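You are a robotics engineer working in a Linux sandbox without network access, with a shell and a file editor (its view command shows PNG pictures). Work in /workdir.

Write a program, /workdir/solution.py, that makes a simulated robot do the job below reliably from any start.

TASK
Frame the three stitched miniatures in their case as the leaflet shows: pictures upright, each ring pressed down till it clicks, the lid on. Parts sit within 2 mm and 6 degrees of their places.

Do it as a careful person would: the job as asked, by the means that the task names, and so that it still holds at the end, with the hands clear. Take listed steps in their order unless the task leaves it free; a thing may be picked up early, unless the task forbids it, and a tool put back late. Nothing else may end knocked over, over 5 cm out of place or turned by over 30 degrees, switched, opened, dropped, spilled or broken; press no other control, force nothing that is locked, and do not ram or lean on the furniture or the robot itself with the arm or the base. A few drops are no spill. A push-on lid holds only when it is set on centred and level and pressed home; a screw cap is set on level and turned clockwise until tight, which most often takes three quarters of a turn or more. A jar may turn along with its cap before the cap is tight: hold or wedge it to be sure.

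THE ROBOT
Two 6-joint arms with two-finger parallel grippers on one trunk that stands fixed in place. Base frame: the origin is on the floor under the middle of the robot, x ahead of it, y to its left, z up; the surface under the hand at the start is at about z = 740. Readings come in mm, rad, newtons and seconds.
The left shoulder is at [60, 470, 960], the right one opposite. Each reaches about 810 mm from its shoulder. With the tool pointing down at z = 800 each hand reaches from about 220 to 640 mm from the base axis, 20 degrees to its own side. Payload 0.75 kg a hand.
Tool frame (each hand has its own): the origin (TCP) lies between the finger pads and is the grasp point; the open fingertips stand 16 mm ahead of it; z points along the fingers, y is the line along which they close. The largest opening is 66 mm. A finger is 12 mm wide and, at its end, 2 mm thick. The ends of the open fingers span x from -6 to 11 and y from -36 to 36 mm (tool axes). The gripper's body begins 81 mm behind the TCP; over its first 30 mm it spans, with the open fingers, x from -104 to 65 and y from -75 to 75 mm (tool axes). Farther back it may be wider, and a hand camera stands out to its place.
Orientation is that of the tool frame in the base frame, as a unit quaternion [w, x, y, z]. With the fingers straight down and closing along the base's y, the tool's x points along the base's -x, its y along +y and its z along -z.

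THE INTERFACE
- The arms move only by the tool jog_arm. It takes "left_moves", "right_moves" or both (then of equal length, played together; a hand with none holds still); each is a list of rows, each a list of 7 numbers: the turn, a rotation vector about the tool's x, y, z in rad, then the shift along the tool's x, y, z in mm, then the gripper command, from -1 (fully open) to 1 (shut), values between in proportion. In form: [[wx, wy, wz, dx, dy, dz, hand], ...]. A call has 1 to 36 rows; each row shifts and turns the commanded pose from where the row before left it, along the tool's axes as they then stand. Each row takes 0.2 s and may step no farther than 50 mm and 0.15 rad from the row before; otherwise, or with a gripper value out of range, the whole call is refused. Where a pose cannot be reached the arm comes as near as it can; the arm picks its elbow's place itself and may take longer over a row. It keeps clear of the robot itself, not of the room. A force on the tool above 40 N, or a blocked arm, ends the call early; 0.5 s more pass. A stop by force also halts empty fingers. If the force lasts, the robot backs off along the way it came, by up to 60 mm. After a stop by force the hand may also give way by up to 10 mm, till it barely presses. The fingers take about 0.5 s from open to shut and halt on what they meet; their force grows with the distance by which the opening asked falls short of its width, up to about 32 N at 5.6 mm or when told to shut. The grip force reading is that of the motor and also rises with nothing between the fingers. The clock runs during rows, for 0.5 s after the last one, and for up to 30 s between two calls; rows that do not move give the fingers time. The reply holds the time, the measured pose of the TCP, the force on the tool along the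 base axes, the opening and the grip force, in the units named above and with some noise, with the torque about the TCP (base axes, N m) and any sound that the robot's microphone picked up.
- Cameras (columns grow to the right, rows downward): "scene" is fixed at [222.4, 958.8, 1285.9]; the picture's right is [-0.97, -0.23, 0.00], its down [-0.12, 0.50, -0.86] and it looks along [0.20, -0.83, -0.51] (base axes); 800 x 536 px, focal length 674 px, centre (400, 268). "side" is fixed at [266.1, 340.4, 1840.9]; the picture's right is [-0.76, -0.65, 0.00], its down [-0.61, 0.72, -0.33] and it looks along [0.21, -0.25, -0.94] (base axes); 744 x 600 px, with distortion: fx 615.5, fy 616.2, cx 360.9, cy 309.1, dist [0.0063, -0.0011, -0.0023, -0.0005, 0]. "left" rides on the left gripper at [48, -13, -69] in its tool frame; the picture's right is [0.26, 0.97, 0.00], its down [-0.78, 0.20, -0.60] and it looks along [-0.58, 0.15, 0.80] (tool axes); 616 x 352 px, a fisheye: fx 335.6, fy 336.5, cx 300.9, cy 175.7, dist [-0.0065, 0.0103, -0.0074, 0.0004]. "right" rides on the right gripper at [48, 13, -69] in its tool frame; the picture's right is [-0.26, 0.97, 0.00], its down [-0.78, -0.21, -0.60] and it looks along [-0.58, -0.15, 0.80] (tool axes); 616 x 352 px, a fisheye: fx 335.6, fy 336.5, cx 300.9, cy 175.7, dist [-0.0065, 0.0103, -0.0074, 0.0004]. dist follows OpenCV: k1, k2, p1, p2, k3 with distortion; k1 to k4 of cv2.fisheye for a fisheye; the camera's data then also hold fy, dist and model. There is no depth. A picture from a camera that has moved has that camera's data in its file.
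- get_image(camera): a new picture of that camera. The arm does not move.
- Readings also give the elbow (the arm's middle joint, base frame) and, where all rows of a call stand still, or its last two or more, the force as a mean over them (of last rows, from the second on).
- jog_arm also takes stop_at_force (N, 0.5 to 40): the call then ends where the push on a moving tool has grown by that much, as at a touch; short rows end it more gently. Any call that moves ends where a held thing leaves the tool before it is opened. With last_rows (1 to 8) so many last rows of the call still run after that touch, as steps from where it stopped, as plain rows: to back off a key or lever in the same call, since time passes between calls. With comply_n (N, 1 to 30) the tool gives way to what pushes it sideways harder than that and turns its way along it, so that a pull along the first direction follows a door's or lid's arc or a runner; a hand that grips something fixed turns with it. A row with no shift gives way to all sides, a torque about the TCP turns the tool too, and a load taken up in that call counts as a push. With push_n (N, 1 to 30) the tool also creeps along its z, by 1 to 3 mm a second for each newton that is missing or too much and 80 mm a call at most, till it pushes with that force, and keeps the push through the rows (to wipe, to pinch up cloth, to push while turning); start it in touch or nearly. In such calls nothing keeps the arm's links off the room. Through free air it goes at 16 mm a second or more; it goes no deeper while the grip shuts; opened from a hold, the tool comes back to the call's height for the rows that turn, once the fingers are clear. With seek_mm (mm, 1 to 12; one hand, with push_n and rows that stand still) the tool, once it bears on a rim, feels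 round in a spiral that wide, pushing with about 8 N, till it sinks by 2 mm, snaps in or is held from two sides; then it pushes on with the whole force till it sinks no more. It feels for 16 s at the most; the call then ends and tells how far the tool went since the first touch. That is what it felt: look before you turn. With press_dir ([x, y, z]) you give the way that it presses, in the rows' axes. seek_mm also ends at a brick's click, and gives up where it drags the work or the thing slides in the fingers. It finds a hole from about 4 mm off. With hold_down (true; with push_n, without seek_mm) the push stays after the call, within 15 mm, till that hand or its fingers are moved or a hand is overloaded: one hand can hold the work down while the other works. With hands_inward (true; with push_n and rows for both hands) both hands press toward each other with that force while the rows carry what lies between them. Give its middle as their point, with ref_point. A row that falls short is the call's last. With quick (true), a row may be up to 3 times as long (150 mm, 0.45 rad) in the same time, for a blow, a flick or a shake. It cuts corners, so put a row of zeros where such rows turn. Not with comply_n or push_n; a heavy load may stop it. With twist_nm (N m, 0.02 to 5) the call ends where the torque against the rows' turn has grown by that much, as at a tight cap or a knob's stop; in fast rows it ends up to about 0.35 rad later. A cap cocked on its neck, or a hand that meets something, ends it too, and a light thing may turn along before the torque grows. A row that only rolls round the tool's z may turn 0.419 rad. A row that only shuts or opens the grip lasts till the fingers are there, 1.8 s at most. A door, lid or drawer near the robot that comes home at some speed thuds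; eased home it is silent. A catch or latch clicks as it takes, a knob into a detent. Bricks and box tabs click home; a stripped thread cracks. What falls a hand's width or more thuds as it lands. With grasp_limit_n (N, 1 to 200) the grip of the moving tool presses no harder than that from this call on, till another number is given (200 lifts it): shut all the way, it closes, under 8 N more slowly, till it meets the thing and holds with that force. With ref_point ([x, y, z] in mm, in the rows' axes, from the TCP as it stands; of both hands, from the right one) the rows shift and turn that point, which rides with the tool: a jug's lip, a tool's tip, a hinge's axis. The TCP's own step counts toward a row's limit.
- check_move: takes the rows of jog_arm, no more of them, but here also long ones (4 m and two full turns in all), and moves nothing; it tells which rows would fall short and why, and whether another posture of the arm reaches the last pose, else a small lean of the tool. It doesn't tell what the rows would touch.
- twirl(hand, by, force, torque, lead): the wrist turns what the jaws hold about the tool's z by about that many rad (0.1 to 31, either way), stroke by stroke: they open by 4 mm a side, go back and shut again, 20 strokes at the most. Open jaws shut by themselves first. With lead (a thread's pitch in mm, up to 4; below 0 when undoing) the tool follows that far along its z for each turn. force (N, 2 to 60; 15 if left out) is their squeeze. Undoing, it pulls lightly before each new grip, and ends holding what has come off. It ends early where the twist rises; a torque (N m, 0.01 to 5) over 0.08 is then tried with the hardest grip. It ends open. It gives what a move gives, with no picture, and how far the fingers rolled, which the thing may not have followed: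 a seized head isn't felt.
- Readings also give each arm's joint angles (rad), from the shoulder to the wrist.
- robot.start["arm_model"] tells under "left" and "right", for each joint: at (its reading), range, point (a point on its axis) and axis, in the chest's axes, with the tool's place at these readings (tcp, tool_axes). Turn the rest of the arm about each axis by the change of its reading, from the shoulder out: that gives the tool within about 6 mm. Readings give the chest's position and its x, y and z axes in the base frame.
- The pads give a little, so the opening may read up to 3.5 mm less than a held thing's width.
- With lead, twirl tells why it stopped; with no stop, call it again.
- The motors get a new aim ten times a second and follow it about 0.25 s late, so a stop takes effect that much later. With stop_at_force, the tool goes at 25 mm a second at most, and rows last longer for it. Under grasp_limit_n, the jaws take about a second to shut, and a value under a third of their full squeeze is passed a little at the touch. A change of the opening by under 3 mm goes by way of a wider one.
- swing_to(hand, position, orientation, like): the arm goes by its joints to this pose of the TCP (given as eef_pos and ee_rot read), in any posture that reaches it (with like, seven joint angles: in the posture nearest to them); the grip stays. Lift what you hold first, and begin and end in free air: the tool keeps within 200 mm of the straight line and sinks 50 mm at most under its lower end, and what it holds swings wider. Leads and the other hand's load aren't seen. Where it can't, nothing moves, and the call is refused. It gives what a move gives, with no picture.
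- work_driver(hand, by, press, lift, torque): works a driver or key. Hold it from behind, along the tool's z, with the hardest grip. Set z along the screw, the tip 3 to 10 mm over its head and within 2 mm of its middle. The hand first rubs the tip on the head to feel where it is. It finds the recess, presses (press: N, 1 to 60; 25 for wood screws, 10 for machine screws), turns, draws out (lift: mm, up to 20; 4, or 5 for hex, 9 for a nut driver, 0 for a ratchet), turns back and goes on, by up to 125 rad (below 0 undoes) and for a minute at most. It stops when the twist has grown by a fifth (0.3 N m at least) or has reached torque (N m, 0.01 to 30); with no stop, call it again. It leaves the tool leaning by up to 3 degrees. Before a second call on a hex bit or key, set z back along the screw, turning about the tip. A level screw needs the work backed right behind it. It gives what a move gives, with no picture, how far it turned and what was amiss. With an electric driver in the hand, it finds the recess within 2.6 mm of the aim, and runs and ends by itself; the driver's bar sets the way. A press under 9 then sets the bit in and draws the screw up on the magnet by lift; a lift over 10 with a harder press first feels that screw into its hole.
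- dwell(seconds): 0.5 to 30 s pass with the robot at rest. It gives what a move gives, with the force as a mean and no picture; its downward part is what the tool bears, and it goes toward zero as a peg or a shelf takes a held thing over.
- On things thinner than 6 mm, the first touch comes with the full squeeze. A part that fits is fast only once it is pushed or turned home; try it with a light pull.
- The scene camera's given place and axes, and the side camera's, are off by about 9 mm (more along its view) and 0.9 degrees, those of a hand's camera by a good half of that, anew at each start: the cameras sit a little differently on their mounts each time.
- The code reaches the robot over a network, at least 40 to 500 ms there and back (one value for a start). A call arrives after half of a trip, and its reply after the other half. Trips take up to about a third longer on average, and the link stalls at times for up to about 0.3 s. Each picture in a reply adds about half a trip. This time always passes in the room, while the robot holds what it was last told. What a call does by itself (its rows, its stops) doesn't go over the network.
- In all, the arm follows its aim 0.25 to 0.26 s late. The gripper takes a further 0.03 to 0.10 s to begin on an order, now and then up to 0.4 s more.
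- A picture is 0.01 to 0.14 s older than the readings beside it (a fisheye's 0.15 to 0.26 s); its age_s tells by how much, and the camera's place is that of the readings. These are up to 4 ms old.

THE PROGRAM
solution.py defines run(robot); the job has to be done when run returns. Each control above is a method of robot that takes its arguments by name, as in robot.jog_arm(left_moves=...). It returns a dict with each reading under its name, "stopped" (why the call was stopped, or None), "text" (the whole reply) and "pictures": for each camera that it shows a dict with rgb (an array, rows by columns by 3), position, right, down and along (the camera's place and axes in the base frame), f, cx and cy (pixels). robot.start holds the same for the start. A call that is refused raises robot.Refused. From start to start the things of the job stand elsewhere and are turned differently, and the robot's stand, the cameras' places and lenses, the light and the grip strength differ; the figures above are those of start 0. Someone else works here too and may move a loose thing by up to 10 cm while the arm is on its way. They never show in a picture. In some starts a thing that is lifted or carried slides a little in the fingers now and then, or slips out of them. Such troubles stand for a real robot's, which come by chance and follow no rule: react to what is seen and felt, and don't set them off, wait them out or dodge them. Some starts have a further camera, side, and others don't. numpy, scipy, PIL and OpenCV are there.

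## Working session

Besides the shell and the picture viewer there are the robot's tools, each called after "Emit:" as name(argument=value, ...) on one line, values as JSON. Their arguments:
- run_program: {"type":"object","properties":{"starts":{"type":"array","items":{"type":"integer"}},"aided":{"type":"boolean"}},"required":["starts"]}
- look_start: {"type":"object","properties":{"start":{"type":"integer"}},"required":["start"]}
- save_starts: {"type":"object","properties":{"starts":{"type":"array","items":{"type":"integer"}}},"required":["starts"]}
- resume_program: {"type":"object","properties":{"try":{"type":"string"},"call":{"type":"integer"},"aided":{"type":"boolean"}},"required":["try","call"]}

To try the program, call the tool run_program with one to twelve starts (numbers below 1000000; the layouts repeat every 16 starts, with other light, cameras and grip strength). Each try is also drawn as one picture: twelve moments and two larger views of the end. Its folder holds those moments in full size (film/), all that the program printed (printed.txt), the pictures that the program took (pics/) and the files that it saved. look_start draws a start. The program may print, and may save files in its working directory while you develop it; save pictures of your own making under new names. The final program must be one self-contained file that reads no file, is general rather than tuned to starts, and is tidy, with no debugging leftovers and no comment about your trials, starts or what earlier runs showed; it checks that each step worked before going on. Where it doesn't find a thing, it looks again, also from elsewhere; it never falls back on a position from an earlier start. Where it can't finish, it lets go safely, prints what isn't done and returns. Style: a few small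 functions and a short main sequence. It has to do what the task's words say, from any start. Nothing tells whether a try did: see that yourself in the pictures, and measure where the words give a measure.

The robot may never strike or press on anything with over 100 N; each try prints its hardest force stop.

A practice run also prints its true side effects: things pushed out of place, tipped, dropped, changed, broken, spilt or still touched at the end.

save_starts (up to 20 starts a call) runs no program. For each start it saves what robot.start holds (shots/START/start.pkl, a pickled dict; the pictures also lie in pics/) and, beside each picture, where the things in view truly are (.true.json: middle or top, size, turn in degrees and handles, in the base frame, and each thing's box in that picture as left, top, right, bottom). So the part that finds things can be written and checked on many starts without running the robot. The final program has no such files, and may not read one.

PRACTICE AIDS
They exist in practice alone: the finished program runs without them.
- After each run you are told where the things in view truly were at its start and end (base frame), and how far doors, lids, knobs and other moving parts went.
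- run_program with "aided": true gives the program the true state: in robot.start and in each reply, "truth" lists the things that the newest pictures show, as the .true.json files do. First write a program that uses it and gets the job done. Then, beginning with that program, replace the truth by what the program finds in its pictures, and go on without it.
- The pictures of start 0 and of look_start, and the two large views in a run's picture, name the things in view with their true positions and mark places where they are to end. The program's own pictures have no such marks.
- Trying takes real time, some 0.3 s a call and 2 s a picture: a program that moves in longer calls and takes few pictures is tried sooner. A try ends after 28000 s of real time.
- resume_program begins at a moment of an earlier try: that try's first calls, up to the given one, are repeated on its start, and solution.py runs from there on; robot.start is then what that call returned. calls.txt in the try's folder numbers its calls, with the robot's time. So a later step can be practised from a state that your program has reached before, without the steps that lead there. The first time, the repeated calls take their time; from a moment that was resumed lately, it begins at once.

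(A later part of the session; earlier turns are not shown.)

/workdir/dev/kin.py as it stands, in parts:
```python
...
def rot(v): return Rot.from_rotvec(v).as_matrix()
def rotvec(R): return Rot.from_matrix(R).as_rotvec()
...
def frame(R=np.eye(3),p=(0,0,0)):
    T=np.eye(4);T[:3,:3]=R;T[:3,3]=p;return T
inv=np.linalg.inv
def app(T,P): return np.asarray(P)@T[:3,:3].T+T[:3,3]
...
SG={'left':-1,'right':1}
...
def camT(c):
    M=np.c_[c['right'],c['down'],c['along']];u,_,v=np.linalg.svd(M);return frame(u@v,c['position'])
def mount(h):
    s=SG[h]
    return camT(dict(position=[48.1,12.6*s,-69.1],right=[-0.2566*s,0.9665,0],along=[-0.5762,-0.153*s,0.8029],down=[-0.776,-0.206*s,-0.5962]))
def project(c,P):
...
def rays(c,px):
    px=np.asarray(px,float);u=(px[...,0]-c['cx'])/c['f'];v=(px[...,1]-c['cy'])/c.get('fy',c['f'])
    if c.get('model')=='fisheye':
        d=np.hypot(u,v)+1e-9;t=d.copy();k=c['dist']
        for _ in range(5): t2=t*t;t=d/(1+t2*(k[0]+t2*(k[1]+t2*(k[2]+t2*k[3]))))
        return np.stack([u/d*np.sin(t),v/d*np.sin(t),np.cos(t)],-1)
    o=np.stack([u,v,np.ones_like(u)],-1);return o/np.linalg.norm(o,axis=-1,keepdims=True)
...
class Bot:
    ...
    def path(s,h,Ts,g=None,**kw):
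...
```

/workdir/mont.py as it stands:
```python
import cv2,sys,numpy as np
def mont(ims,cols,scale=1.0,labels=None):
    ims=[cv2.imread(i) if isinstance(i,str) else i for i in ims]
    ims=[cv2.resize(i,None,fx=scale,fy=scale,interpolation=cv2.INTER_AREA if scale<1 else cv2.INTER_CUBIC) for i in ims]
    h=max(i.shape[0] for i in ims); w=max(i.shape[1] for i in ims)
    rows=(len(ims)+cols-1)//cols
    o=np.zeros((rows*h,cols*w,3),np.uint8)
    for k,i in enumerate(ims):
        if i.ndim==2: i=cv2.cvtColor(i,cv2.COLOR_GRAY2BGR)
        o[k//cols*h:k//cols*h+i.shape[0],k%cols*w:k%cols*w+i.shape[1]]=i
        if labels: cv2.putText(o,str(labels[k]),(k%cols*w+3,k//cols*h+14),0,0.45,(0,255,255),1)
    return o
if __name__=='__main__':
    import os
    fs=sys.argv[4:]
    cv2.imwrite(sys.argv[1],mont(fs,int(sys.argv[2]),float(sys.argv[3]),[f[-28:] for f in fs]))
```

```bash
cd /workdir; cat > dev/vis.py <<'E'
from kin import *
from scipy.ndimage import gaussian_filter1d
from scipy.optimize import least_squares
def step(x): return frame(rot(x[3:6]),x[:3])
def unstep(T): return np.r_[T[:3,3],rotvec(T[:3,:3])]
def unit(v): return v/(np.linalg.norm(v,axis=-1,keepdims=True)+1e-12)
def sample(img,px):
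    sh=px.shape[:-1];p=px.reshape(-1,2).astype(np.float32);n=len(p)
    p=np.r_[p,np.zeros((-n%1024 or 1024*(n==0),2),np.float32)].reshape(-1,1024,2)
    return cv2.remap(img,p,None,cv2.INTER_LINEAR,borderMode=cv2.BORDER_REPLICATE).reshape(-1,*img.shape[2:])[:n].reshape(*sh,*img.shape[2:])
MIX=np.array([[1/3,1/3,1/3],[1,-1,0],[0,0.8,-0.8]],np.float32)
class View:
    def __init__(s,c):
        s.c=c;s.rgb=c['rgb'].astype(np.float32);s.f=s.rgb@MIX.T
        s.clear=np.zeros(s.rgb.shape[:2],np.float32);s.clear[3:-3,3:-3]=1
    def px(s,P): return project(s.c,P)
    def normals(s,P,D):
        p=s.px(P);t=unit(s.px(P+0.2*D)-p);return p,np.c_[-t[:,1],t[:,0]]
    def peaks(s,p,n,reach):
        o=np.arange(-reach-2,reach+2.01,0.5);t=np.c_[n[:,1],-n[:,0]]
        g=p[:,None,None]+o[None,:,None,None]*n[:,None,None]+np.arange(-2,3)[None,None,:,None]*t[:,None,None]
        prof=sample(s.f,g).mean(2);d=gaussian_filter1d(prof,1.4,axis=1,order=1)*2
        m=np.linalg.norm(d,axis=2)/(prof[...,0].mean(1,keepdims=True)+25)
        a,b,c=m[:,:-2],m[:,1:-1],m[:,2:];top=(b>a)&(b>=c)&(sample(s.clear,g[:,1:-1,2])>0.99)
        at=o[1:-1]+np.where(top,0.25*(a-c)/np.minimum(a-2*b+c,-1e-9),0)
        return at,top*b**2/(b**2+0.03**2)
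    def match(s,p,n,sig):
        at,w=s.peaks(p,n,np.ceil(2.5*sig));w=w**2*np.exp(-0.5*(at/sig)**2)
        k=w.argmax(1);i=np.arange(len(k));return at[i,k],w[i,k]**2/(w.sum(1)+1e-6)
    def maps(s):
        if not hasattr(s,'m'):
            f=cv2.GaussianBlur(s.f,(0,0),1.3);y=cv2.GaussianBlur(s.f[...,0],(0,0),4)+25
            gx,gy=cv2.Sobel(f,-1,1,0)/8,cv2.Sobel(f,-1,0,1)/8
            xx,xy,yy=[(a*b).sum(2)/y**2 for a,b in((gx,gx),(gx,gy),(gy,gy))];e=xx+yy+1e-9
            s.m=[]
            for a in np.arange(12)*np.pi/12:
                d=((xx*np.cos(a)**2+2*xy*np.cos(a)*np.sin(a)+yy*np.sin(a)**2)/e)**4*e/(e+0.02**2)
                s.m.append(np.where(s.clear>0,cv2.GaussianBlur(d.astype(np.float32),(0,0),1.0),0.2))
            s.m=np.array(s.m)
        return s.m
    def slide(s,p,n,reach,st=2):
        m=s.maps();k=np.round(np.arctan2(n[:,1],n[:,0])/np.pi*12).astype(int)%12
        d=np.arange(-reach,reach+1,st);p=np.round(p).astype(int)
        x=np.clip(p[:,0,None]+d,0,m.shape[2]-1);y=np.clip(p[:,1,None]+d,0,m.shape[1]-1)
        sc=m[k[:,None,None],y[:,:,None],x[:,None,:]].mean(0);j,i=np.unravel_index(sc.argmax(),sc.shape)
        return np.array([d[i],d[j]]),sc[j,i]
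def thin(p,gap=3):
    d=np.r_[np.linalg.norm(np.diff(p,axis=0),axis=1),gap];return np.minimum(d,4)/4
def seen(v,model,T,margin=False):
    P,D=model(inv(T)[:3,3])[:2];p,n=v.normals(app(T,P),D@T[:3,:3].T);k=sample(v.clear,p)>0.99
    return P[k],p[k],n[k],thin(p)[k],k
def coarse(v,model,T,reach):
    P,p,n,w,_=seen(v,model,T)
    if len(P)<10: return T,0
    k=np.flatnonzero(np.diff(np.floor(np.cumsum(w)*min(1,250/w.sum())))>0);p,n=p[k],n[k]
    d,sc=v.slide(p,n,reach);a,b=rays(v.c,np.array([p.mean(0),p.mean(0)+d]))
    return frame(rot(np.cross(a,b)))@T,sc
def fit(v,model,T,T0,prior,sigs=(5,4,3,2.5,2,1.5,1.2,1,1,1)):
    H=np.zeros((6,6));sc=0
    for sig in sigs:
        P,p,n,w0,_=seen(v,model,T)
        if len(P)<10: break
        r,w=v.match(p,n,sig);sc=(w*w0).sum()/w0.sum();w=w*w0/sig**2
        C=app(T,P);g=np.stack([((v.px(C+e*0.1)-p)*n).sum(1)*10 for e in np.eye(3)],1)
        J=np.c_[g,np.cross(C,g)];H=J.T@(J*w[:,None])
        T=step(np.linalg.solve(H+prior,J.T@(w*r)-prior@unstep(T@inv(T0))))@T
    return T,H,sc
def info(t,r): return np.diag([1/t**2]*3+[1/np.radians(r)**2]*3)
def draw(v,items,scale=1,gamma=0.7):
    im=cv2.resize((255*(v.rgb[...,::-1]/255)**gamma).astype(np.uint8),None,fx=scale,fy=scale,interpolation=cv2.INTER_CUBIC)
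    for it in items:
        for x in seen(v,it[0],it[1])[1]:
            x=(x+0.5)*scale-0.5;cv2.circle(im,(int(x[0]*16),int(x[1]*16)),10,it[2] if len(it)>2 else(0,255,0),-1,cv2.LINE_AA,4)
    return im
def seg(a,b,n):
    a,b=np.array(a,float),np.array(b,float);u=(np.arange(n)+0.5)/n
    return a+u[:,None]*(b-a),np.tile(unit(b-a),(n,1))
def join(l): return tuple(np.concatenate(x) for x in zip(*l))
E
cat > fing.py <<'E'
import sys; sys.path.insert(0,'dev')
from vis import *
from mont import *
g0=np.array([7,-2.5,0,16,16, 1.5, 22,3,22, -8,4.])
def finger(g,w,h):
    out=[]
    for s in(-1,1):
        V=np.array([[g[0],g[2],g[3]],[g[1],g[2],g[4]],[g[0],g[2]+g[5],g[3]],[g[6],g[7],-40],[g[6],g[8],-40],[g[9],g[10],-40]])
        V[:,1]=s*(V[:,1]+w/2)
        out.append(seg(V[2],V[2]*0.3+V[4]*0.7,25))
        d=w/2-s*12.6*SG[h]
        if d>10: out+=[seg(V[0]*.88+V[1]*.12,V[0]*.12+V[1]*.88,8),seg(V[1],V[5],40)]
        if d<-3: out+=[seg(V[0],V[3],25)]
    return join(out)
groups=[]
for s in range(20):
    st=pickle.load(open(f'shots/{s}/start.pkl','rb'))
    for h in SG:
        vs=[(View(st['pictures'][h]),st[h+'_width'])]
        if s in(0,4,9,13):
            L=pickle.load(open(f'runs/004_start{s}/log.pkl','rb'))
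            vs+=[(View(p['c']),p['r'][h+'_width']) for p in L['pics'] if p['tag']=='finger' and p['h']==h]
        groups.append(dict(s=s,h=h,vs=vs))
g=g0.copy()
for G in groups:
    v,w=G['vs'][0];m=lambda e:finger(g,w,G['h']);T0=inv(mount(G['h']))
    P,p,n,_,_=seen(v,m,T0);k=P[:,2]>-8;d,sc=v.slide(p[k],n[k],36)
    G['T']=fit(v,m,frame(p=[*d*100/335,0])@T0,T0,info(4,0.5),(8,8,6,5,4,3,3))[0];del v.m
for it,sig in enumerate([5,4,3,3,2,2,1.5,1,1,1,1]):
    N=len(g)+6*len(groups);H=np.zeros((N,N));b=np.zeros(N);rs=[]
    H[:len(g),:len(g)]+=np.eye(len(g))/25;b[:len(g)]+=(g0-g)/25
    for i,G in enumerate(groups):
        ix=np.r_[np.arange(len(g)),len(g)+6*i+np.arange(6)];T=G['T']
        for v,w in G['vs']:
            P,p,n,w0,k=seen(v,lambda e:finger(g,w,G['h']),T);r,ww=v.match(p,n,sig);C=app(T,P);rs.append(np.sqrt((ww*r*r).sum()/ww.sum()));G['sc']=ww.mean()
            gg=np.stack([((v.px(C+e*0.1)-p)*n).sum(1)*10 for e in np.eye(3)],1)
            Jg=np.stack([((v.px(app(T,finger(g+e*0.1,w,G['h'])[0][k]))-p)*n).sum(1)*10 for e in np.eye(len(g))],1)
            J=np.c_[Jg,gg,np.cross(C,gg)];ww=ww*9/sig**2
            H[np.ix_(ix,ix)]+=J.T@(J*ww[:,None]);b[ix]+=J.T@(ww*r)
        pr=info(3,0.4);H[np.ix_(ix[-6:],ix[-6:])]+=pr;b[ix[-6:]]-=pr@unstep(T@mount(G['h']))
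    x=np.linalg.solve(H,b);g=g+x[:len(g)]
    for i,G in enumerate(groups): G['T']=step(x[len(g)+6*i:][:6])@G['T']
    print(g,np.median(rs))
E=np.array([unstep(G['T']@mount(G['h']))*[1,1,1,57,57,57] for G in groups]);print(E.mean(0),E.std(0))
for G,e in list(zip(groups,E))[:20]: print(G['s'],G['h'],e,round(G['sc'],2))
pickle.dump({(G['s'],G['h']):inv(G['T']) for G in groups},open('dev/mounts.pkl','wb'))
cv2.imwrite('v/a.jpg',mont([draw(v,[(lambda e:finger(g,w,G['h']),G['T'])]) for G in groups[:2]+groups[8:9] for v,w in G['vs'][2:]],3))
E
time python3 fing.py
```

```text
[ 7.24 -4.25  0.34 19.32 19.39  1.39 19.83  2.81 26.67 -8.    3.32] 2.4928653995556447
[ 7.39 -4.5   0.32 19.03 18.99  1.45 19.19  2.86 27.74 -7.52  2.84] 1.8251541155237514
[ 7.47 -4.49  0.3  18.91 18.81  1.42 19.18  2.84 27.8  -7.13  2.48] 1.4298054549647228
[ 7.44 -4.57  0.32 18.96 18.87  1.42 19.24  2.82 27.62 -6.76  2.13] 1.4115164952449781
[ 7.55 -4.39  0.3  18.92 18.84  1.3  19.33  2.76 27.45 -6.51  1.92] 0.9867932677515574
[ 7.55 -4.32  0.29 18.94 18.9   1.28 19.44  2.64 27.11 -6.24  1.68] 0.944373528367338
[ 7.62 -4.12  0.26 18.85 18.85  1.24 19.54  2.56 26.85 -6.05  1.49] 0.7370941374000293
[ 7.67 -3.89  0.21 18.72 18.74  1.24 19.62  2.43 26.62 -5.9   1.34] 0.5175850633940211
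[ 7.68 -3.71  0.18 18.65 18.69  1.3  19.7   2.32 26.35 -5.74  1.15] 0.4759623364462654
[ 7.66 -3.58  0.16 18.62 18.66  1.37 19.75  2.21 26.12 -5.62  0.96] 0.4596506843515047
[ 7.63 -3.47  0.14 18.59 18.65  1.42 19.78  2.06 25.98 -5.6   0.82] 0.44730333234765607
[-1.32  0.25  0.28  0.05  0.73 -0.09] [3.22 3.13 4.47 0.53 1.32 0.27]
0 left [ 5.23  1.96  0.26 -0.03  0.43 -0.47] 0.57
0 right [-0.05 -3.96 -0.27 -0.37 -0.15 -0.16] 0.64
1 left [ 1.46  2.07  0.14  0.48  0.5  -0.19] 0.55
1 right [-3.47  3.64 -0.39  0.41  1.24  0.09] 0.7
2 left [-8.14  3.78  4.11 -1.12  2.95 -0.02] 0.49
2 right [-1.19  1.08 -1.87  0.69  3.01 -0.33] 0.69
3 left [-1.34 -1.58 -6.26 -0.33  1.68  0.34] 0.47
3 right [-6.58 -3.02 -3.68  0.95  1.49 -0.44] 0.68
4 left [-2.41  1.46  8.66 -0.23  1.84  0.05] 0.76
4 right [ 3.73 -2.97 -5.42 -0.8  -1.09 -0.04] 0.67
5 left [-0.4   0.1   0.16  0.09  0.33 -0.43] 0.55
5 right [-0.91  3.98  7.58  0.33  0.88 -0.29] 0.74
6 left [-3.99 -4.74 -0.18 -0.41  1.79  0.04] 0.51
6 right [-4.86 -2.34 -2.94  0.72  1.58 -0.15] 0.66
7 left [ 3.29  1.28  6.09 -0.64 -0.3  -0.16] 0.74
7 right [-0.21  5.34  9.76 -0.1   0.69 -0.27] 0.71
8 left [ 1.54 -0.18 -0.49  0.6  -2.68 -0.36] 0.68
8 right [-3.42  3.79 -0.83  0.36  0.89 -0.48] 0.7
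9 left [ 0.59  2.3  -4.72 -0.84  0.73  0.08] 0.61
9 right [ 2.27  1.8  -1.52 -0.07 -0.51 -0.02] 0.63
real	0m12.152s
user	0m10.399s
sys	0m1.541s
```

View /workdir/v/a.jpg

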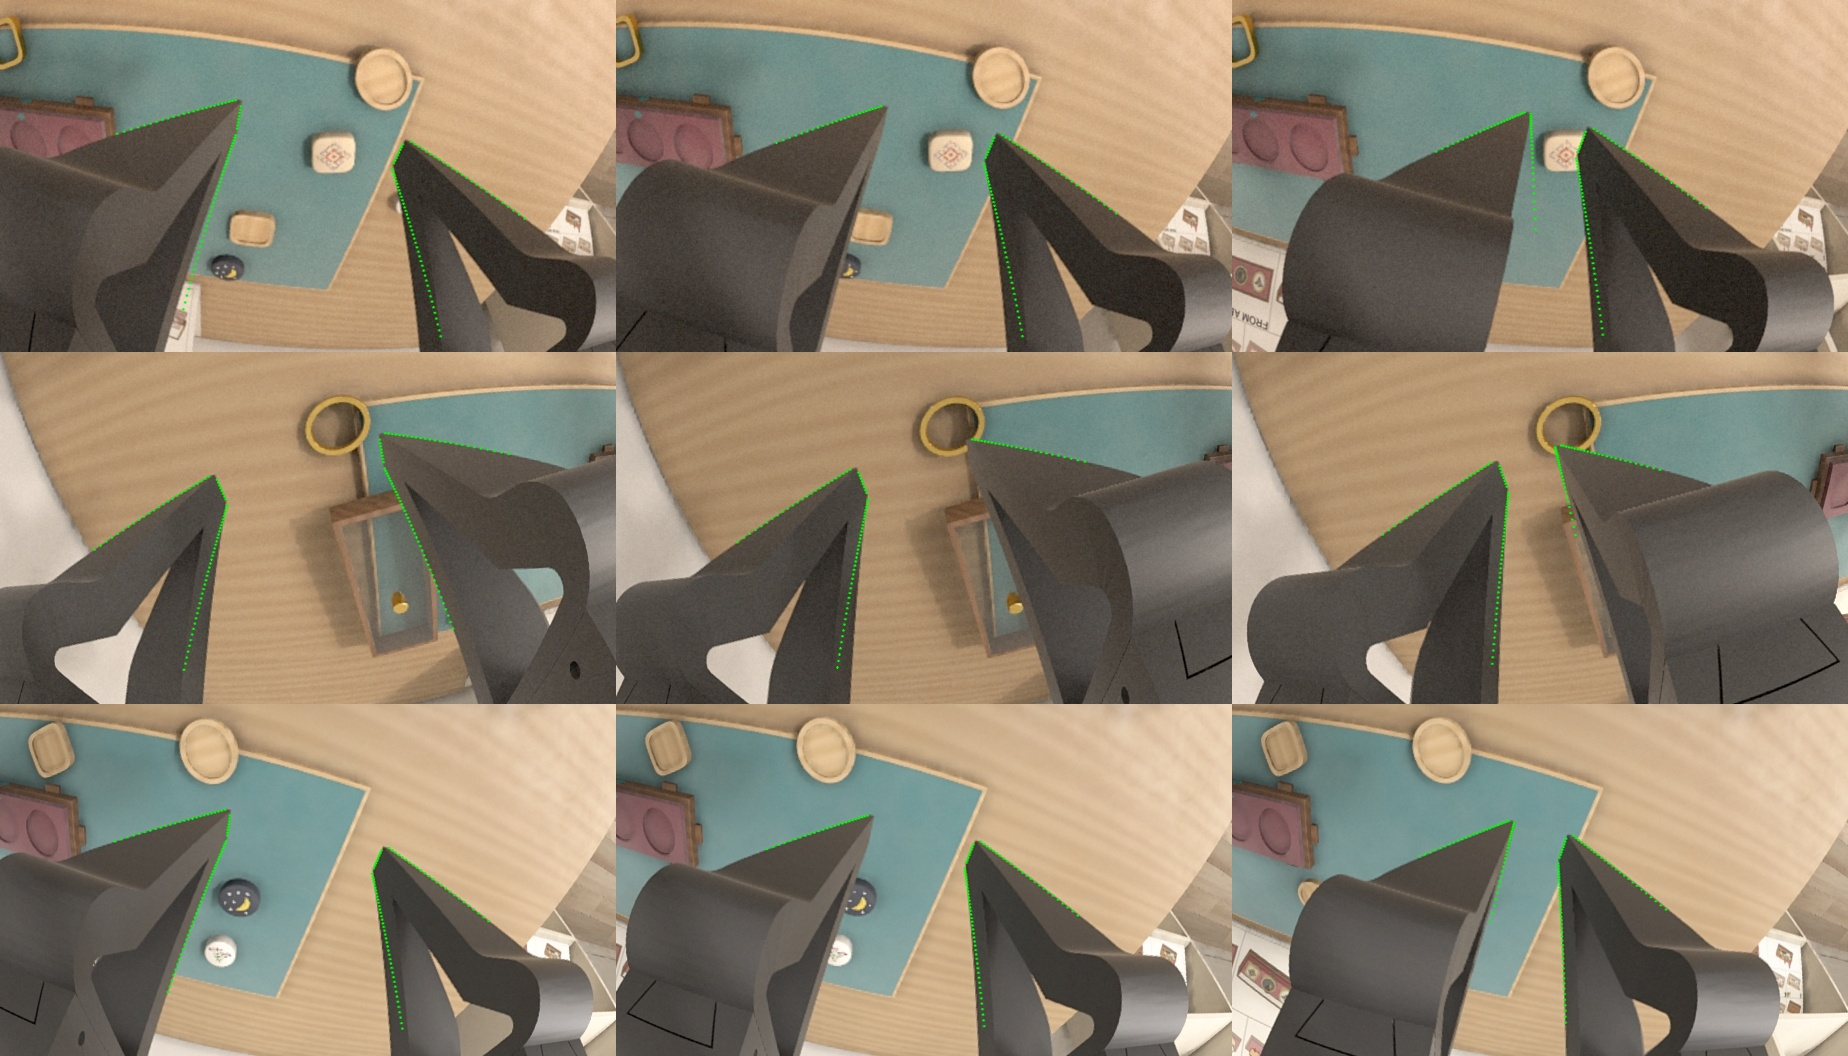

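```bash
cd /workdir; sed -i 's/^g0=.*/g0=np.array([6.5,-5.5,0,17,17, 1.5, 22,8,27, -6,8.])/; s/enumerate(\[5,4,3,3,2,2,1.5,1,1,1,1\])/enumerate([7,7,6,6,5,5,4,4,3,3,2,2,1.5,1,1,1,1])/' fing.py; python3 fing.py | tail -24
```

```text
[ 8.47 -3.5  -0.08 16.84 16.54  1.65 19.81  5.83 26.59 -8.81  4.36] 0.4605348682042114
[ 8.46 -3.43 -0.08 16.85 16.6   1.67 19.81  5.84 26.58 -8.76  4.31] 0.4591787207225364
[ 8.45 -3.37 -0.07 16.86 16.65  1.69 19.81  5.85 26.58 -8.67  4.23] 0.45901816674412177
[-1.52  0.28  0.27  0.13  0.76 -0.14] [4.55 3.41 3.85 0.66 1.63 0.5 ]
0 left [ 5.95  1.93  1.61  0.08 -0.06 -0.52] 0.72
0 right [ 0.35 -4.14  0.96 -0.35 -0.27 -0.13] 0.61
1 left [ 1.31  1.82  1.44  0.47  0.47 -0.27] 0.55
1 right [-9.21  5.01  0.49  1.38  4.42  0.08] 0.62
2 left [-7.79  1.63 -1.03 -1.2   0.19  0.83] 0.29
2 right [ 5.06 -0.46 -0.21  0.09 -0.14 -0.45] 0.52
3 left [ 1.45 -1.11 -5.08  0.04  0.14  0.15] 0.49
3 right [-11.01  -2.38  -2.74   1.33   3.97   0.01] 0.58
4 left [-1.07  2.93  3.94 -0.12  0.19 -0.9 ] 0.28
4 right [ 2.41 -2.98 -4.25 -0.74 -0.28  0.06] 0.57
5 left [-1.06 -0.28  1.49  0.01  0.56 -0.49] 0.54
5 right [-6.76  5.21  8.49  1.14  4.15 -0.32] 0.65
6 left [-0.4  -4.23  0.86 -0.08 -0.16 -0.23] 0.53
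6 right [-4.81 -1.45 -4.67  0.67  1.2  -0.49] 0.49
7 left [-1.29  2.78 -3.97 -0.32 -0.08 -0.52] 0.33
7 right [ 4.11  6.5   5.64  0.1  -0.61  0.88] 0.44
8 left [-3.67 -1.55  1.16  0.03 -0.07 -0.24] 0.52
8 right [-9.16  5.01  0.02  1.16  4.09 -0.41] 0.63
9 left [ 1.54  2.37 -3.36 -0.68  0.12  0.05] 0.67
9 right [ 2.46  1.76 -0.31  0.02 -0.51  0.02] 0.64
```

```bash
cd /workdir; cat > t.py <<'E'
import sys; sys.path.insert(0,'dev')
from vis import *
L=pickle.load(open(f'runs/004_start0/log.pkl','rb'))
c=L['pics'][0]['c'];M=mount('left');W=[65.9,50,32.9,17]
D={(-1,0):[(300,133),(1200,140),(379,642),(1280,651)],(-1,1):[(297,175),(1197,181)],(-1,(0,3)):[(150,250),(1082,267),(306,780),(1254,799)],
(-1,(2,4)):[(8,207),(945,218),(150,738),(1068,747)],(-1,(1,5)):[(179,492),(1092,492),(294,986)],
(1,0):[(597,205),(1428,197),(532,681),(1360,671)],(1,1):[(580,238),(1413,230),(517,717),(1346,708)],(1,(0,3)):[(775,363),(1597,357),(690,847),(1505,840)],
(1,(2,4)):[(772,322),(1634,335),(767,847),(1606,839)],(1,(1,5)):[(622,492),(1451,492),(550,986),(1371,986)]}
g0=np.array([6.5,-5.5,0,16,16, 1.5, 22,8,27, -6,8.])
def res(x):
    g=x[:11];T=step(x[11:])@inv(M);o=[]
    for (s,v),pts in D.items():
        for k,p in enumerate(pts):
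            p=(np.array(p)-[862*(k%2),493*(k//2)]+.5)/1.4-.5
            V=np.array([[g[0],g[2],g[3]],[g[1],g[2],g[4]],[g[0],g[2]+g[5],g[3]],[g[6],g[7],-40],[g[6],g[8],-40],[g[9],g[10],-40]]);V[:,1]=s*(V[:,1]+W[k]/2);V=app(T,V)
            if isinstance(v,int): o+=list(project(c,V[v])-p)
            else: o.append(335*unit(np.cross(V[v[0]],V[v[1]]))@rays(c,p))
    return np.r_[o,(g-g0)*[.3,.3,3,3,3,1,.01,.01,.01,.01,.01],x[11:14]/10,x[14:]*150]
r=least_squares(res,np.r_[g0,np.zeros(6)],loss='soft_l1');print(r.x,r.x[14:]*57,r.fun)
E
python3 t.py
```

```text
[  5.4   -4.2    0.29  16.03  15.97   1.37  16.83   5.68  25.3  -21.47   4.63   6.81  -1.     1.58   0.    -0.    -0.01] [ 0.06 -0.09 -0.36] [ 0.9   0.45  0.76  0.94  0.75  0.78 -0.04  0.45 -1.01 -0.54 -2.43  0.45 -1.61  0.4   1.09 -0.3   3.69 -0.29 -8.05  0.18 -0.23  1.3  -2.56 -0.06 -0.43  0.67 -0.65  0.33 -0.82  0.32  0.06 -0.2  -0.19 -0.4   0.45 -0.05
 -0.94  0.05  0.02 -1.96 -0.04  1.62  0.25  0.14 -0.75  1.12 -4.72  1.92  0.58 -1.03 -1.81 -0.33  0.39  0.87  0.09 -0.09 -0.13 -0.05 -0.02 -0.02 -0.15 -0.03  0.68 -0.1   0.16  0.16 -0.23 -0.95]
```

```bash
cd /workdir; python3 - <<'E'
s=open('fing.py').read()
import re
s=re.sub(r'g0=.*','g0=np.array([5.4,-4.2,0.2,16,16, 1.4, 16.8,5.7,25.3, -21,4.6])',s,1)
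s=s.replace('[7,7,6,6,5,5,4,4,3,3,2,2,1.5,1,1,1,1]','[5,5,4,4,3,3,3,2,2,2,1.5,1.5,1,1,1,1,1,1,1,1]')
s=s.replace("g=g0.copy()\n","g=g0.copy()\nView.knee=0.12\n")
open('fing.py','w').write(s)
s=open('dev/vis.py').read()
s=s.replace("b**2+0.03**2","b**2+s.knee**2").replace("class View:\n","class View:\n    knee=0.03\n")
open('dev/vis.py','w').write(s)
E
python3 fing.py | tail -30
```

```text
[  7.45  -2.29  -0.11  17.9   17.89   2.25  19.07   5.18  27.39 -23.26   5.74] 0.16153363321929382
[  7.45  -2.29  -0.11  17.89  17.87   2.23  19.06   5.11  27.38 -23.28   5.76] 0.13364055070300285
[  7.46  -2.29  -0.12  17.87  17.85   2.23  19.06   5.09  27.38 -23.29   5.76] 0.1306165529648008
[  7.46  -2.28  -0.12  17.86  17.85   2.24  19.06   5.08  27.38 -23.29   5.76] 0.13015012608334992
[  7.46  -2.28  -0.12  17.86  17.85   2.24  19.06   5.08  27.38 -23.29   5.76] 0.1302868515665394
[  7.46  -2.28  -0.12  17.86  17.85   2.24  19.06   5.07  27.38 -23.29   5.76] 0.12993879364502567
[  7.46  -2.28  -0.12  17.86  17.84   2.24  19.06   5.07  27.38 -23.29   5.76] 0.13015010510505792
[  7.46  -2.28  -0.12  17.86  17.84   2.24  19.06   5.07  27.38 -23.29   5.76] 0.13010422619977674
[  7.46  -2.28  -0.12  17.85  17.84   2.24  19.06   5.07  27.38 -23.29   5.76] 0.13008337489159985
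[ 0.19  0.04  0.11  0.04 -0.07 -0.14] [2.67 3.17 4.54 0.36 0.3  0.29]
0 left [ 6.6   2.05  0.07  0.12 -0.28 -0.59] 0.59
0 right [-0.34 -4.06 -0.48 -0.32 -0.03 -0.09] 0.54
1 left [ 2.98  2.1  -0.11  0.58 -0.28 -0.33] 0.69
1 right [-1.53  3.13 -0.04  0.32  0.21  0.16] 0.55
2 left [-2.65  5.04  3.57 -0.31  0.09  0.08] 0.66
2 right [ 4.25 -0.37 -1.62  0.12  0.17 -0.41] 0.66
3 left [ 2.83 -0.9  -6.59  0.14 -0.46  0.05] 0.63
3 right [-3.78 -4.15 -3.26  0.58  0.04 -0.57] 0.52
4 left [0.15 1.8  8.22 0.01 0.45 0.01] 0.65
4 right [ 1.82 -2.93 -5.67 -0.7  -0.09  0.1 ] 0.53
5 left [ 0.25 -0.13  0.06  0.07  0.01 -0.54] 0.67
5 right [ 0.6   3.67  7.83  0.33  0.06 -0.2 ] 0.64
6 left [ 0.3  -4.15 -0.45 -0.01 -0.4  -0.27] 0.7
6 right [-2.34 -2.04 -5.84  0.42 -0.2  -0.63] 0.56
7 left [ 2.46  1.02  6.27 -0.62  0.17 -0.23] 0.63
7 right [ 0.51  5.24  9.93 -0.01  0.29 -0.18] 0.6
8 left [-3.29 -1.51 -0.4   0.03 -0.15 -0.28] 0.53
8 right [-1.5   3.21 -0.54  0.21 -0.12 -0.39] 0.6
9 left [ 2.33  2.51 -4.86 -0.61 -0.18  0.01] 0.64
9 right [ 1.91  1.88 -1.85  0.04 -0.35  0.05] 0.47<stdin>:3: DeprecationWarning: 'count' is passed as positional argument
```

```bash
cd /workdir; cat >> dev/vis.py <<'E'
def finger_mask(v,M,w):
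    T=inv(M)
    for s in(-1,1):
        tip=[[7.5,0,17.9],[-2.3,0,17.9],[7.5,2.2,17.9]]
        blade=[[19.1,5.1,-40],[-30.5,7.8,-60],[19.1,27.4,-40],[0,34,-60]]
        bulge=[[x,y,z] for y in(5.5,31) for x,z in((18,-36),(27,-45),(31,-52),(31,-62),(-30,-62))]
        for V in(tip+blade,bulge):
            V=np.array(V,float);V[:,1]=s*(V[:,1]+w/2);u=np.linspace(0,1,5)[:,None,None,None]
            p=v.px(app(T,(V[:,None]*u+V[None]*(1-u)).reshape(-1,3)));hull=cv2.convexHull(np.round(p).astype(np.int32))
            cv2.fillConvexPoly(v.clear,hull,0);cv2.polylines(v.clear,[hull],True,0,8)
def outline(a,b,e,n=None):
    if e>20:
        C=[(a,b,0),(-a,b,0),(-a,-b,0),(a,-b,0)];n=n or (60,24)
        return join([seg(C[i],C[(i+1)%4],n[i%2]) for i in range(4)])
    t=np.arange(n or 72)*2*np.pi/(n or 72);c,s=np.cos(t),np.sin(t);r=(abs(c)**e+abs(s)**e)**(-1/e)
    return np.c_[a*r*c,b*r*s,0*t],unit(np.c_[-np.sign(s)*abs(s)**(e-1)/b,np.sign(c)*abs(c)**(e-1)/a,0*t])
def inside(P,a,b,e,x=0,y=0):
    u,v=abs(P[...,0]-x)/a,abs(P[...,1]-y)/b
    return np.maximum(u,v)<1 if e>20 else u**e+v**e<1
def at_height(P,eye,z): return P+(eye-P)*((z-P[:,2])/(eye[2]-P[:,2]))[:,None]
E
cat > ba.py <<'E'
import sys; sys.path.insert(0,'dev')
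from vis import *
from mont import *
names='ia ib top ba bb bh pitch oa ob rr sq e depth ta tb bx tx tw to th'.split()
g0=np.array([105,39,19,110.5,44.5,10,70,24.5,29.5,27.5,26,4.5,4,387,162,40,74,9,51,5.])
fixed=[3,15]
def scene(g,eye,keep=None):
    ia,ib,top,ba,bb,bh,pitch,oa,ob,rr,sq,e,dep,ta,tb,bx,tx,tw,to,th=g;out=[]
    def add(o,off,vis=None):
        P=o[0]+off;k=np.ones(len(P),bool) if vis is None else vis(P,o[1])
        out.append((P,o[1],k))
    free=lambda P,D:~inside(at_height(P,eye,top),ia+1,ib+1,99)
    free2=lambda P,D:free(P,D)&~inside(at_height(P,eye,bh),ba+1,bb+1,99)
    add(outline(ia,ib,99,(90,36)),[0,0,top]);add(outline(ba,bb,99,(90,36)),[0,0,bh],free)
    face=lambda P,D:(np.cross(D,[0,0,1])*unit(eye-P)).sum(1)>0.15
    add(outline(ia,ib,99,(90,36)),[0,0,bh],face);add(outline(ba,bb,99,(90,36)),[0,0,0],lambda P,D:face(P,D)&(abs(abs(P[:,0])-tx)>14)&(abs(P[:,1])>14))
    for x,a,b,ee in((-pitch,oa,ob,2),(0,rr,rr,2),(pitch,sq,sq,e)):
        add(outline(a,b,ee),[x,0,top]);add(outline(a,b,ee),[x,0,top-dep],lambda P,D:inside(at_height(P,eye,top),a-1.2,b-1.2,ee,x))
    for sx in(-1,1):
        for sy in(-1,1):
            for q in(-1,1): add(seg([sx*tx+q*tw,sy*46,0],[sx*tx+q*tw,sy*to,0],3),[0,0,th],free2)
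            add(seg([sx*tx-tw,sy*to,0],[sx*tx+tw,sy*to,0],8),[0,0,th],free2)
    add(outline(ta,tb,99,(200,90)),[0,bx,0],free2)
    P,D,k=join(out)
    if keep is not None: k=keep
    return P[k],D[k],k
if __name__=='__main__':
    M=pickle.load(open('dev/mounts.pkl','rb'));G=[];g=g0.copy()
    for s in(0,4,9,13):
        L=pickle.load(open(f'runs/004_start{s}/log.pkl','rb'));tr={t['name']:t for t in L['start']['truth']}
        C=frame(Rz(-np.pi/2),tr['miniature case']['centre'][:2]+[749])
        for p in L['pics']:
            if p['tag']!='cal': continue
            h=p['h'];v=View(p['c']);finger_mask(v,M[s,h],66);T0=inv(camT(p['c'])@inv(mount(h))@M[s,h])@C;m=lambda e:scene(g,e)
            best=[]
            for a in(-3,-1.5,0,1.5,3):
                T,sc=coarse(v,m,frame(Rz(np.radians(a)))@T0,36);best.append(fit(v,m,T,T0,info(15,3)))
            T,H,sc=max(best,key=lambda x:x[2]);v.m=None;v.rgb=p['c']['rgb']
            G.append(dict(s=s,h=h,v=v,T=T,T0=T0,sc=sc,p=p,C=C))
    print(np.array([x['sc'] for x in G]))
    pickle.dump([x['T'] for x in G],open('dev/ba0.pkl','wb'))
    for sig in[3,3,2,2,1.5,1.5,1,1,1,1]:
        n0=len(g);S=np.eye(n0);bs=g0-g;back=[];rs=[]
        for i in fixed: S[i,i]=1e9;bs[i]*=1e9
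        for x in G:
            v,T=x['v'],x['T'];eye=inv(T)[:3,3];keep=scene(g,eye)[2]
            P,p,n,w0,k=seen(v,lambda e:scene(g,e),T)
            r,w=v.match(p,n,sig);C=app(T,P);x['sc']=(w*w0).sum()/w0.sum();rs.append(np.sqrt((w*r*r).sum()/w.sum()));w=w*w0/sig**2
            gg=np.stack([((v.px(C+e*0.1)-p)*n).sum(1)*10 for e in np.eye(3)],1);J=np.c_[gg,np.cross(C,gg)]
            Jg=np.stack([(((scene(g+e*0.1,eye,keep)[0][k]-P)@T[:3,:3].T)*gg).sum(1)*10 for e in np.eye(n0)],1)
            pr=info(15,3);x['H']=J.T@(J*w[:,None]);A=x['H']+pr;a=J.T@(w*r)-pr@unstep(T@inv(x['T0']));B=J.T@(Jg*w[:,None])
            S+=Jg.T@(Jg*w[:,None])-B.T@inv(A)@B;bs+=Jg.T@(w*r)-B.T@inv(A)@a;back.append((A,a,B))
        d=np.linalg.solve(S,bs);g+=d
        for x,(A,a,B) in zip(G,back): x['T']=step(np.linalg.solve(A,a-B@d))@x['T']
        print(g,np.median(rs))
    print(dict(zip(names,g.round(2).tolist())))
    cv2.imwrite('v/a.jpg',mont([draw(x['v'],[(lambda e:scene(g,e),x['T'])]) for x in G[1::15]],3))
    for x in G: del x['v'];del x['p']['c']['rgb']
    pickle.dump(G,open('dev/ba.pkl','wb'))
E
time python3 ba.py
```

```text
[0.56 0.58 0.57 0.66 0.6  0.57 0.66 0.63 0.58 0.6  0.62 0.63 0.64 0.62 0.76 0.73 0.91 0.74 0.78 0.67 0.94 0.73 0.62 0.62 0.6  0.6  0.6  0.61 0.62 0.65 0.63 0.59 0.57 0.61 0.59 0.61 0.82 0.73 0.73 0.7  0.68 0.8  0.69
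 0.8  0.56 0.6  0.57 0.61 0.63 0.58 0.64 0.63 0.63 0.65 0.63 0.62 0.61 0.64 0.94 0.85 0.95 0.9  0.71 0.64 0.94 0.73 0.59 0.63 0.59 0.6  0.62 0.53 0.63 0.66 0.65 0.62 0.6  0.6  0.53 0.6  0.69 0.65 0.66 0.73 0.67 0.73
 0.74 0.6  0.52 0.58 0.56 0.59 0.6  0.57 0.63 0.63 0.6  0.63 0.63 0.63 0.59 0.62 0.94 0.73 0.95 0.94 0.63 0.63 0.95 0.78 0.57 0.6  0.57 0.59 0.58 0.58 0.61 0.59 0.62 0.59 0.58 0.59 0.58 0.58 0.71 0.66 0.66 0.81 0.82
 0.69 0.73 0.68 0.62 0.57 0.61 0.62 0.58 0.62 0.61 0.61 0.58 0.61 0.58 0.57 0.58 0.57 0.89 0.63 0.72 0.91 0.88 0.64 0.74 0.63 0.57 0.6  0.57 0.44 0.6  0.57 0.6  0.49 0.54 0.59 0.58 0.6  0.58 0.6  0.84 0.78 0.76 0.7
 0.79 0.83 0.8  0.81]
[104.56  38.4   18.43 110.5   44.8   10.46  68.59  24.52  29.6   27.71  25.78   4.37   3.58 385.99 161.25  40.    75.82  10.21  52.14   4.46] 0.912151789229696
[104.33  38.23  18.42 110.5   44.76  10.54  68.17  24.6   29.62  27.72  25.73   4.33   3.43 385.72 161.    40.    77.05  10.41  53.56   3.47] 0.7446546750246703
[104.18  38.18  18.42 110.5   44.68  10.59  68.03  24.64  29.64  27.67  25.69   4.3    3.79 385.28 160.84  40.    77.42  10.2   53.8    3.2 ] 0.5447740984904232
[104.14  38.16  18.41 110.5   44.66  10.6   68.01  24.65  29.65  27.65  25.7    4.28   3.93 385.16 160.79  40.    77.52  10.09  53.82   3.23] 0.5168221362198486
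[104.09  38.15  18.4  110.5   44.64  10.61  68.    24.63  29.65  27.63  25.68   4.29   4.08 384.93 160.73  40.    77.52  10.04  53.79   3.3 ] 0.4283192863799627
[104.07  38.14  18.4  110.5   44.63  10.61  67.99  24.62  29.64  27.62  25.68   4.28   4.11 384.86 160.7   40.    77.52  10.03  53.77   3.33] 0.4197807335282505
[104.03  38.14  18.38 110.5   44.62  10.61  67.99  24.62  29.65  27.62  25.68   4.29   4.16 384.67 160.66  40.    77.51  10.    53.73   3.39] 0.34676795482564626
[104.03  38.13  18.38 110.5   44.62  10.61  67.99  24.62  29.66  27.62  25.68   4.29   4.18 384.63 160.66  40.    77.51   9.99  53.71   3.43] 0.34239679186389976
[104.02  38.14  18.38 110.5   44.62  10.6   67.99  24.62  29.66  27.62  25.68   4.29   4.18 384.6  160.66  40.    77.51   9.98  53.71   3.44] 0.34149233275759505
[104.02  38.14  18.38 110.5   44.62  10.6   67.99  24.62  29.66  27.62  25.68   4.29   4.18 384.59 160.66  40.    77.51   9.98  53.7    3.45] 0.3413193908328893
{'ia': 104.02, 'ib': 38.14, 'top': 18.38, 'ba': 110.5, 'bb': 44.62, 'bh': 10.6, 'pitch': 67.99, 'oa': 24.62, 'ob': 29.66, 'rr': 27.62, 'sq': 25.68, 'e': 4.29, 'depth': 4.18, 'ta': 384.59, 'tb': 160.66, 'bx': 40.0, 'tx': 77.51, 'tw': 9.98, 'to': 53.7, 'th': 3.45}
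real	3m22.552s
user	3m24.588s
sys	0m5.291s
```

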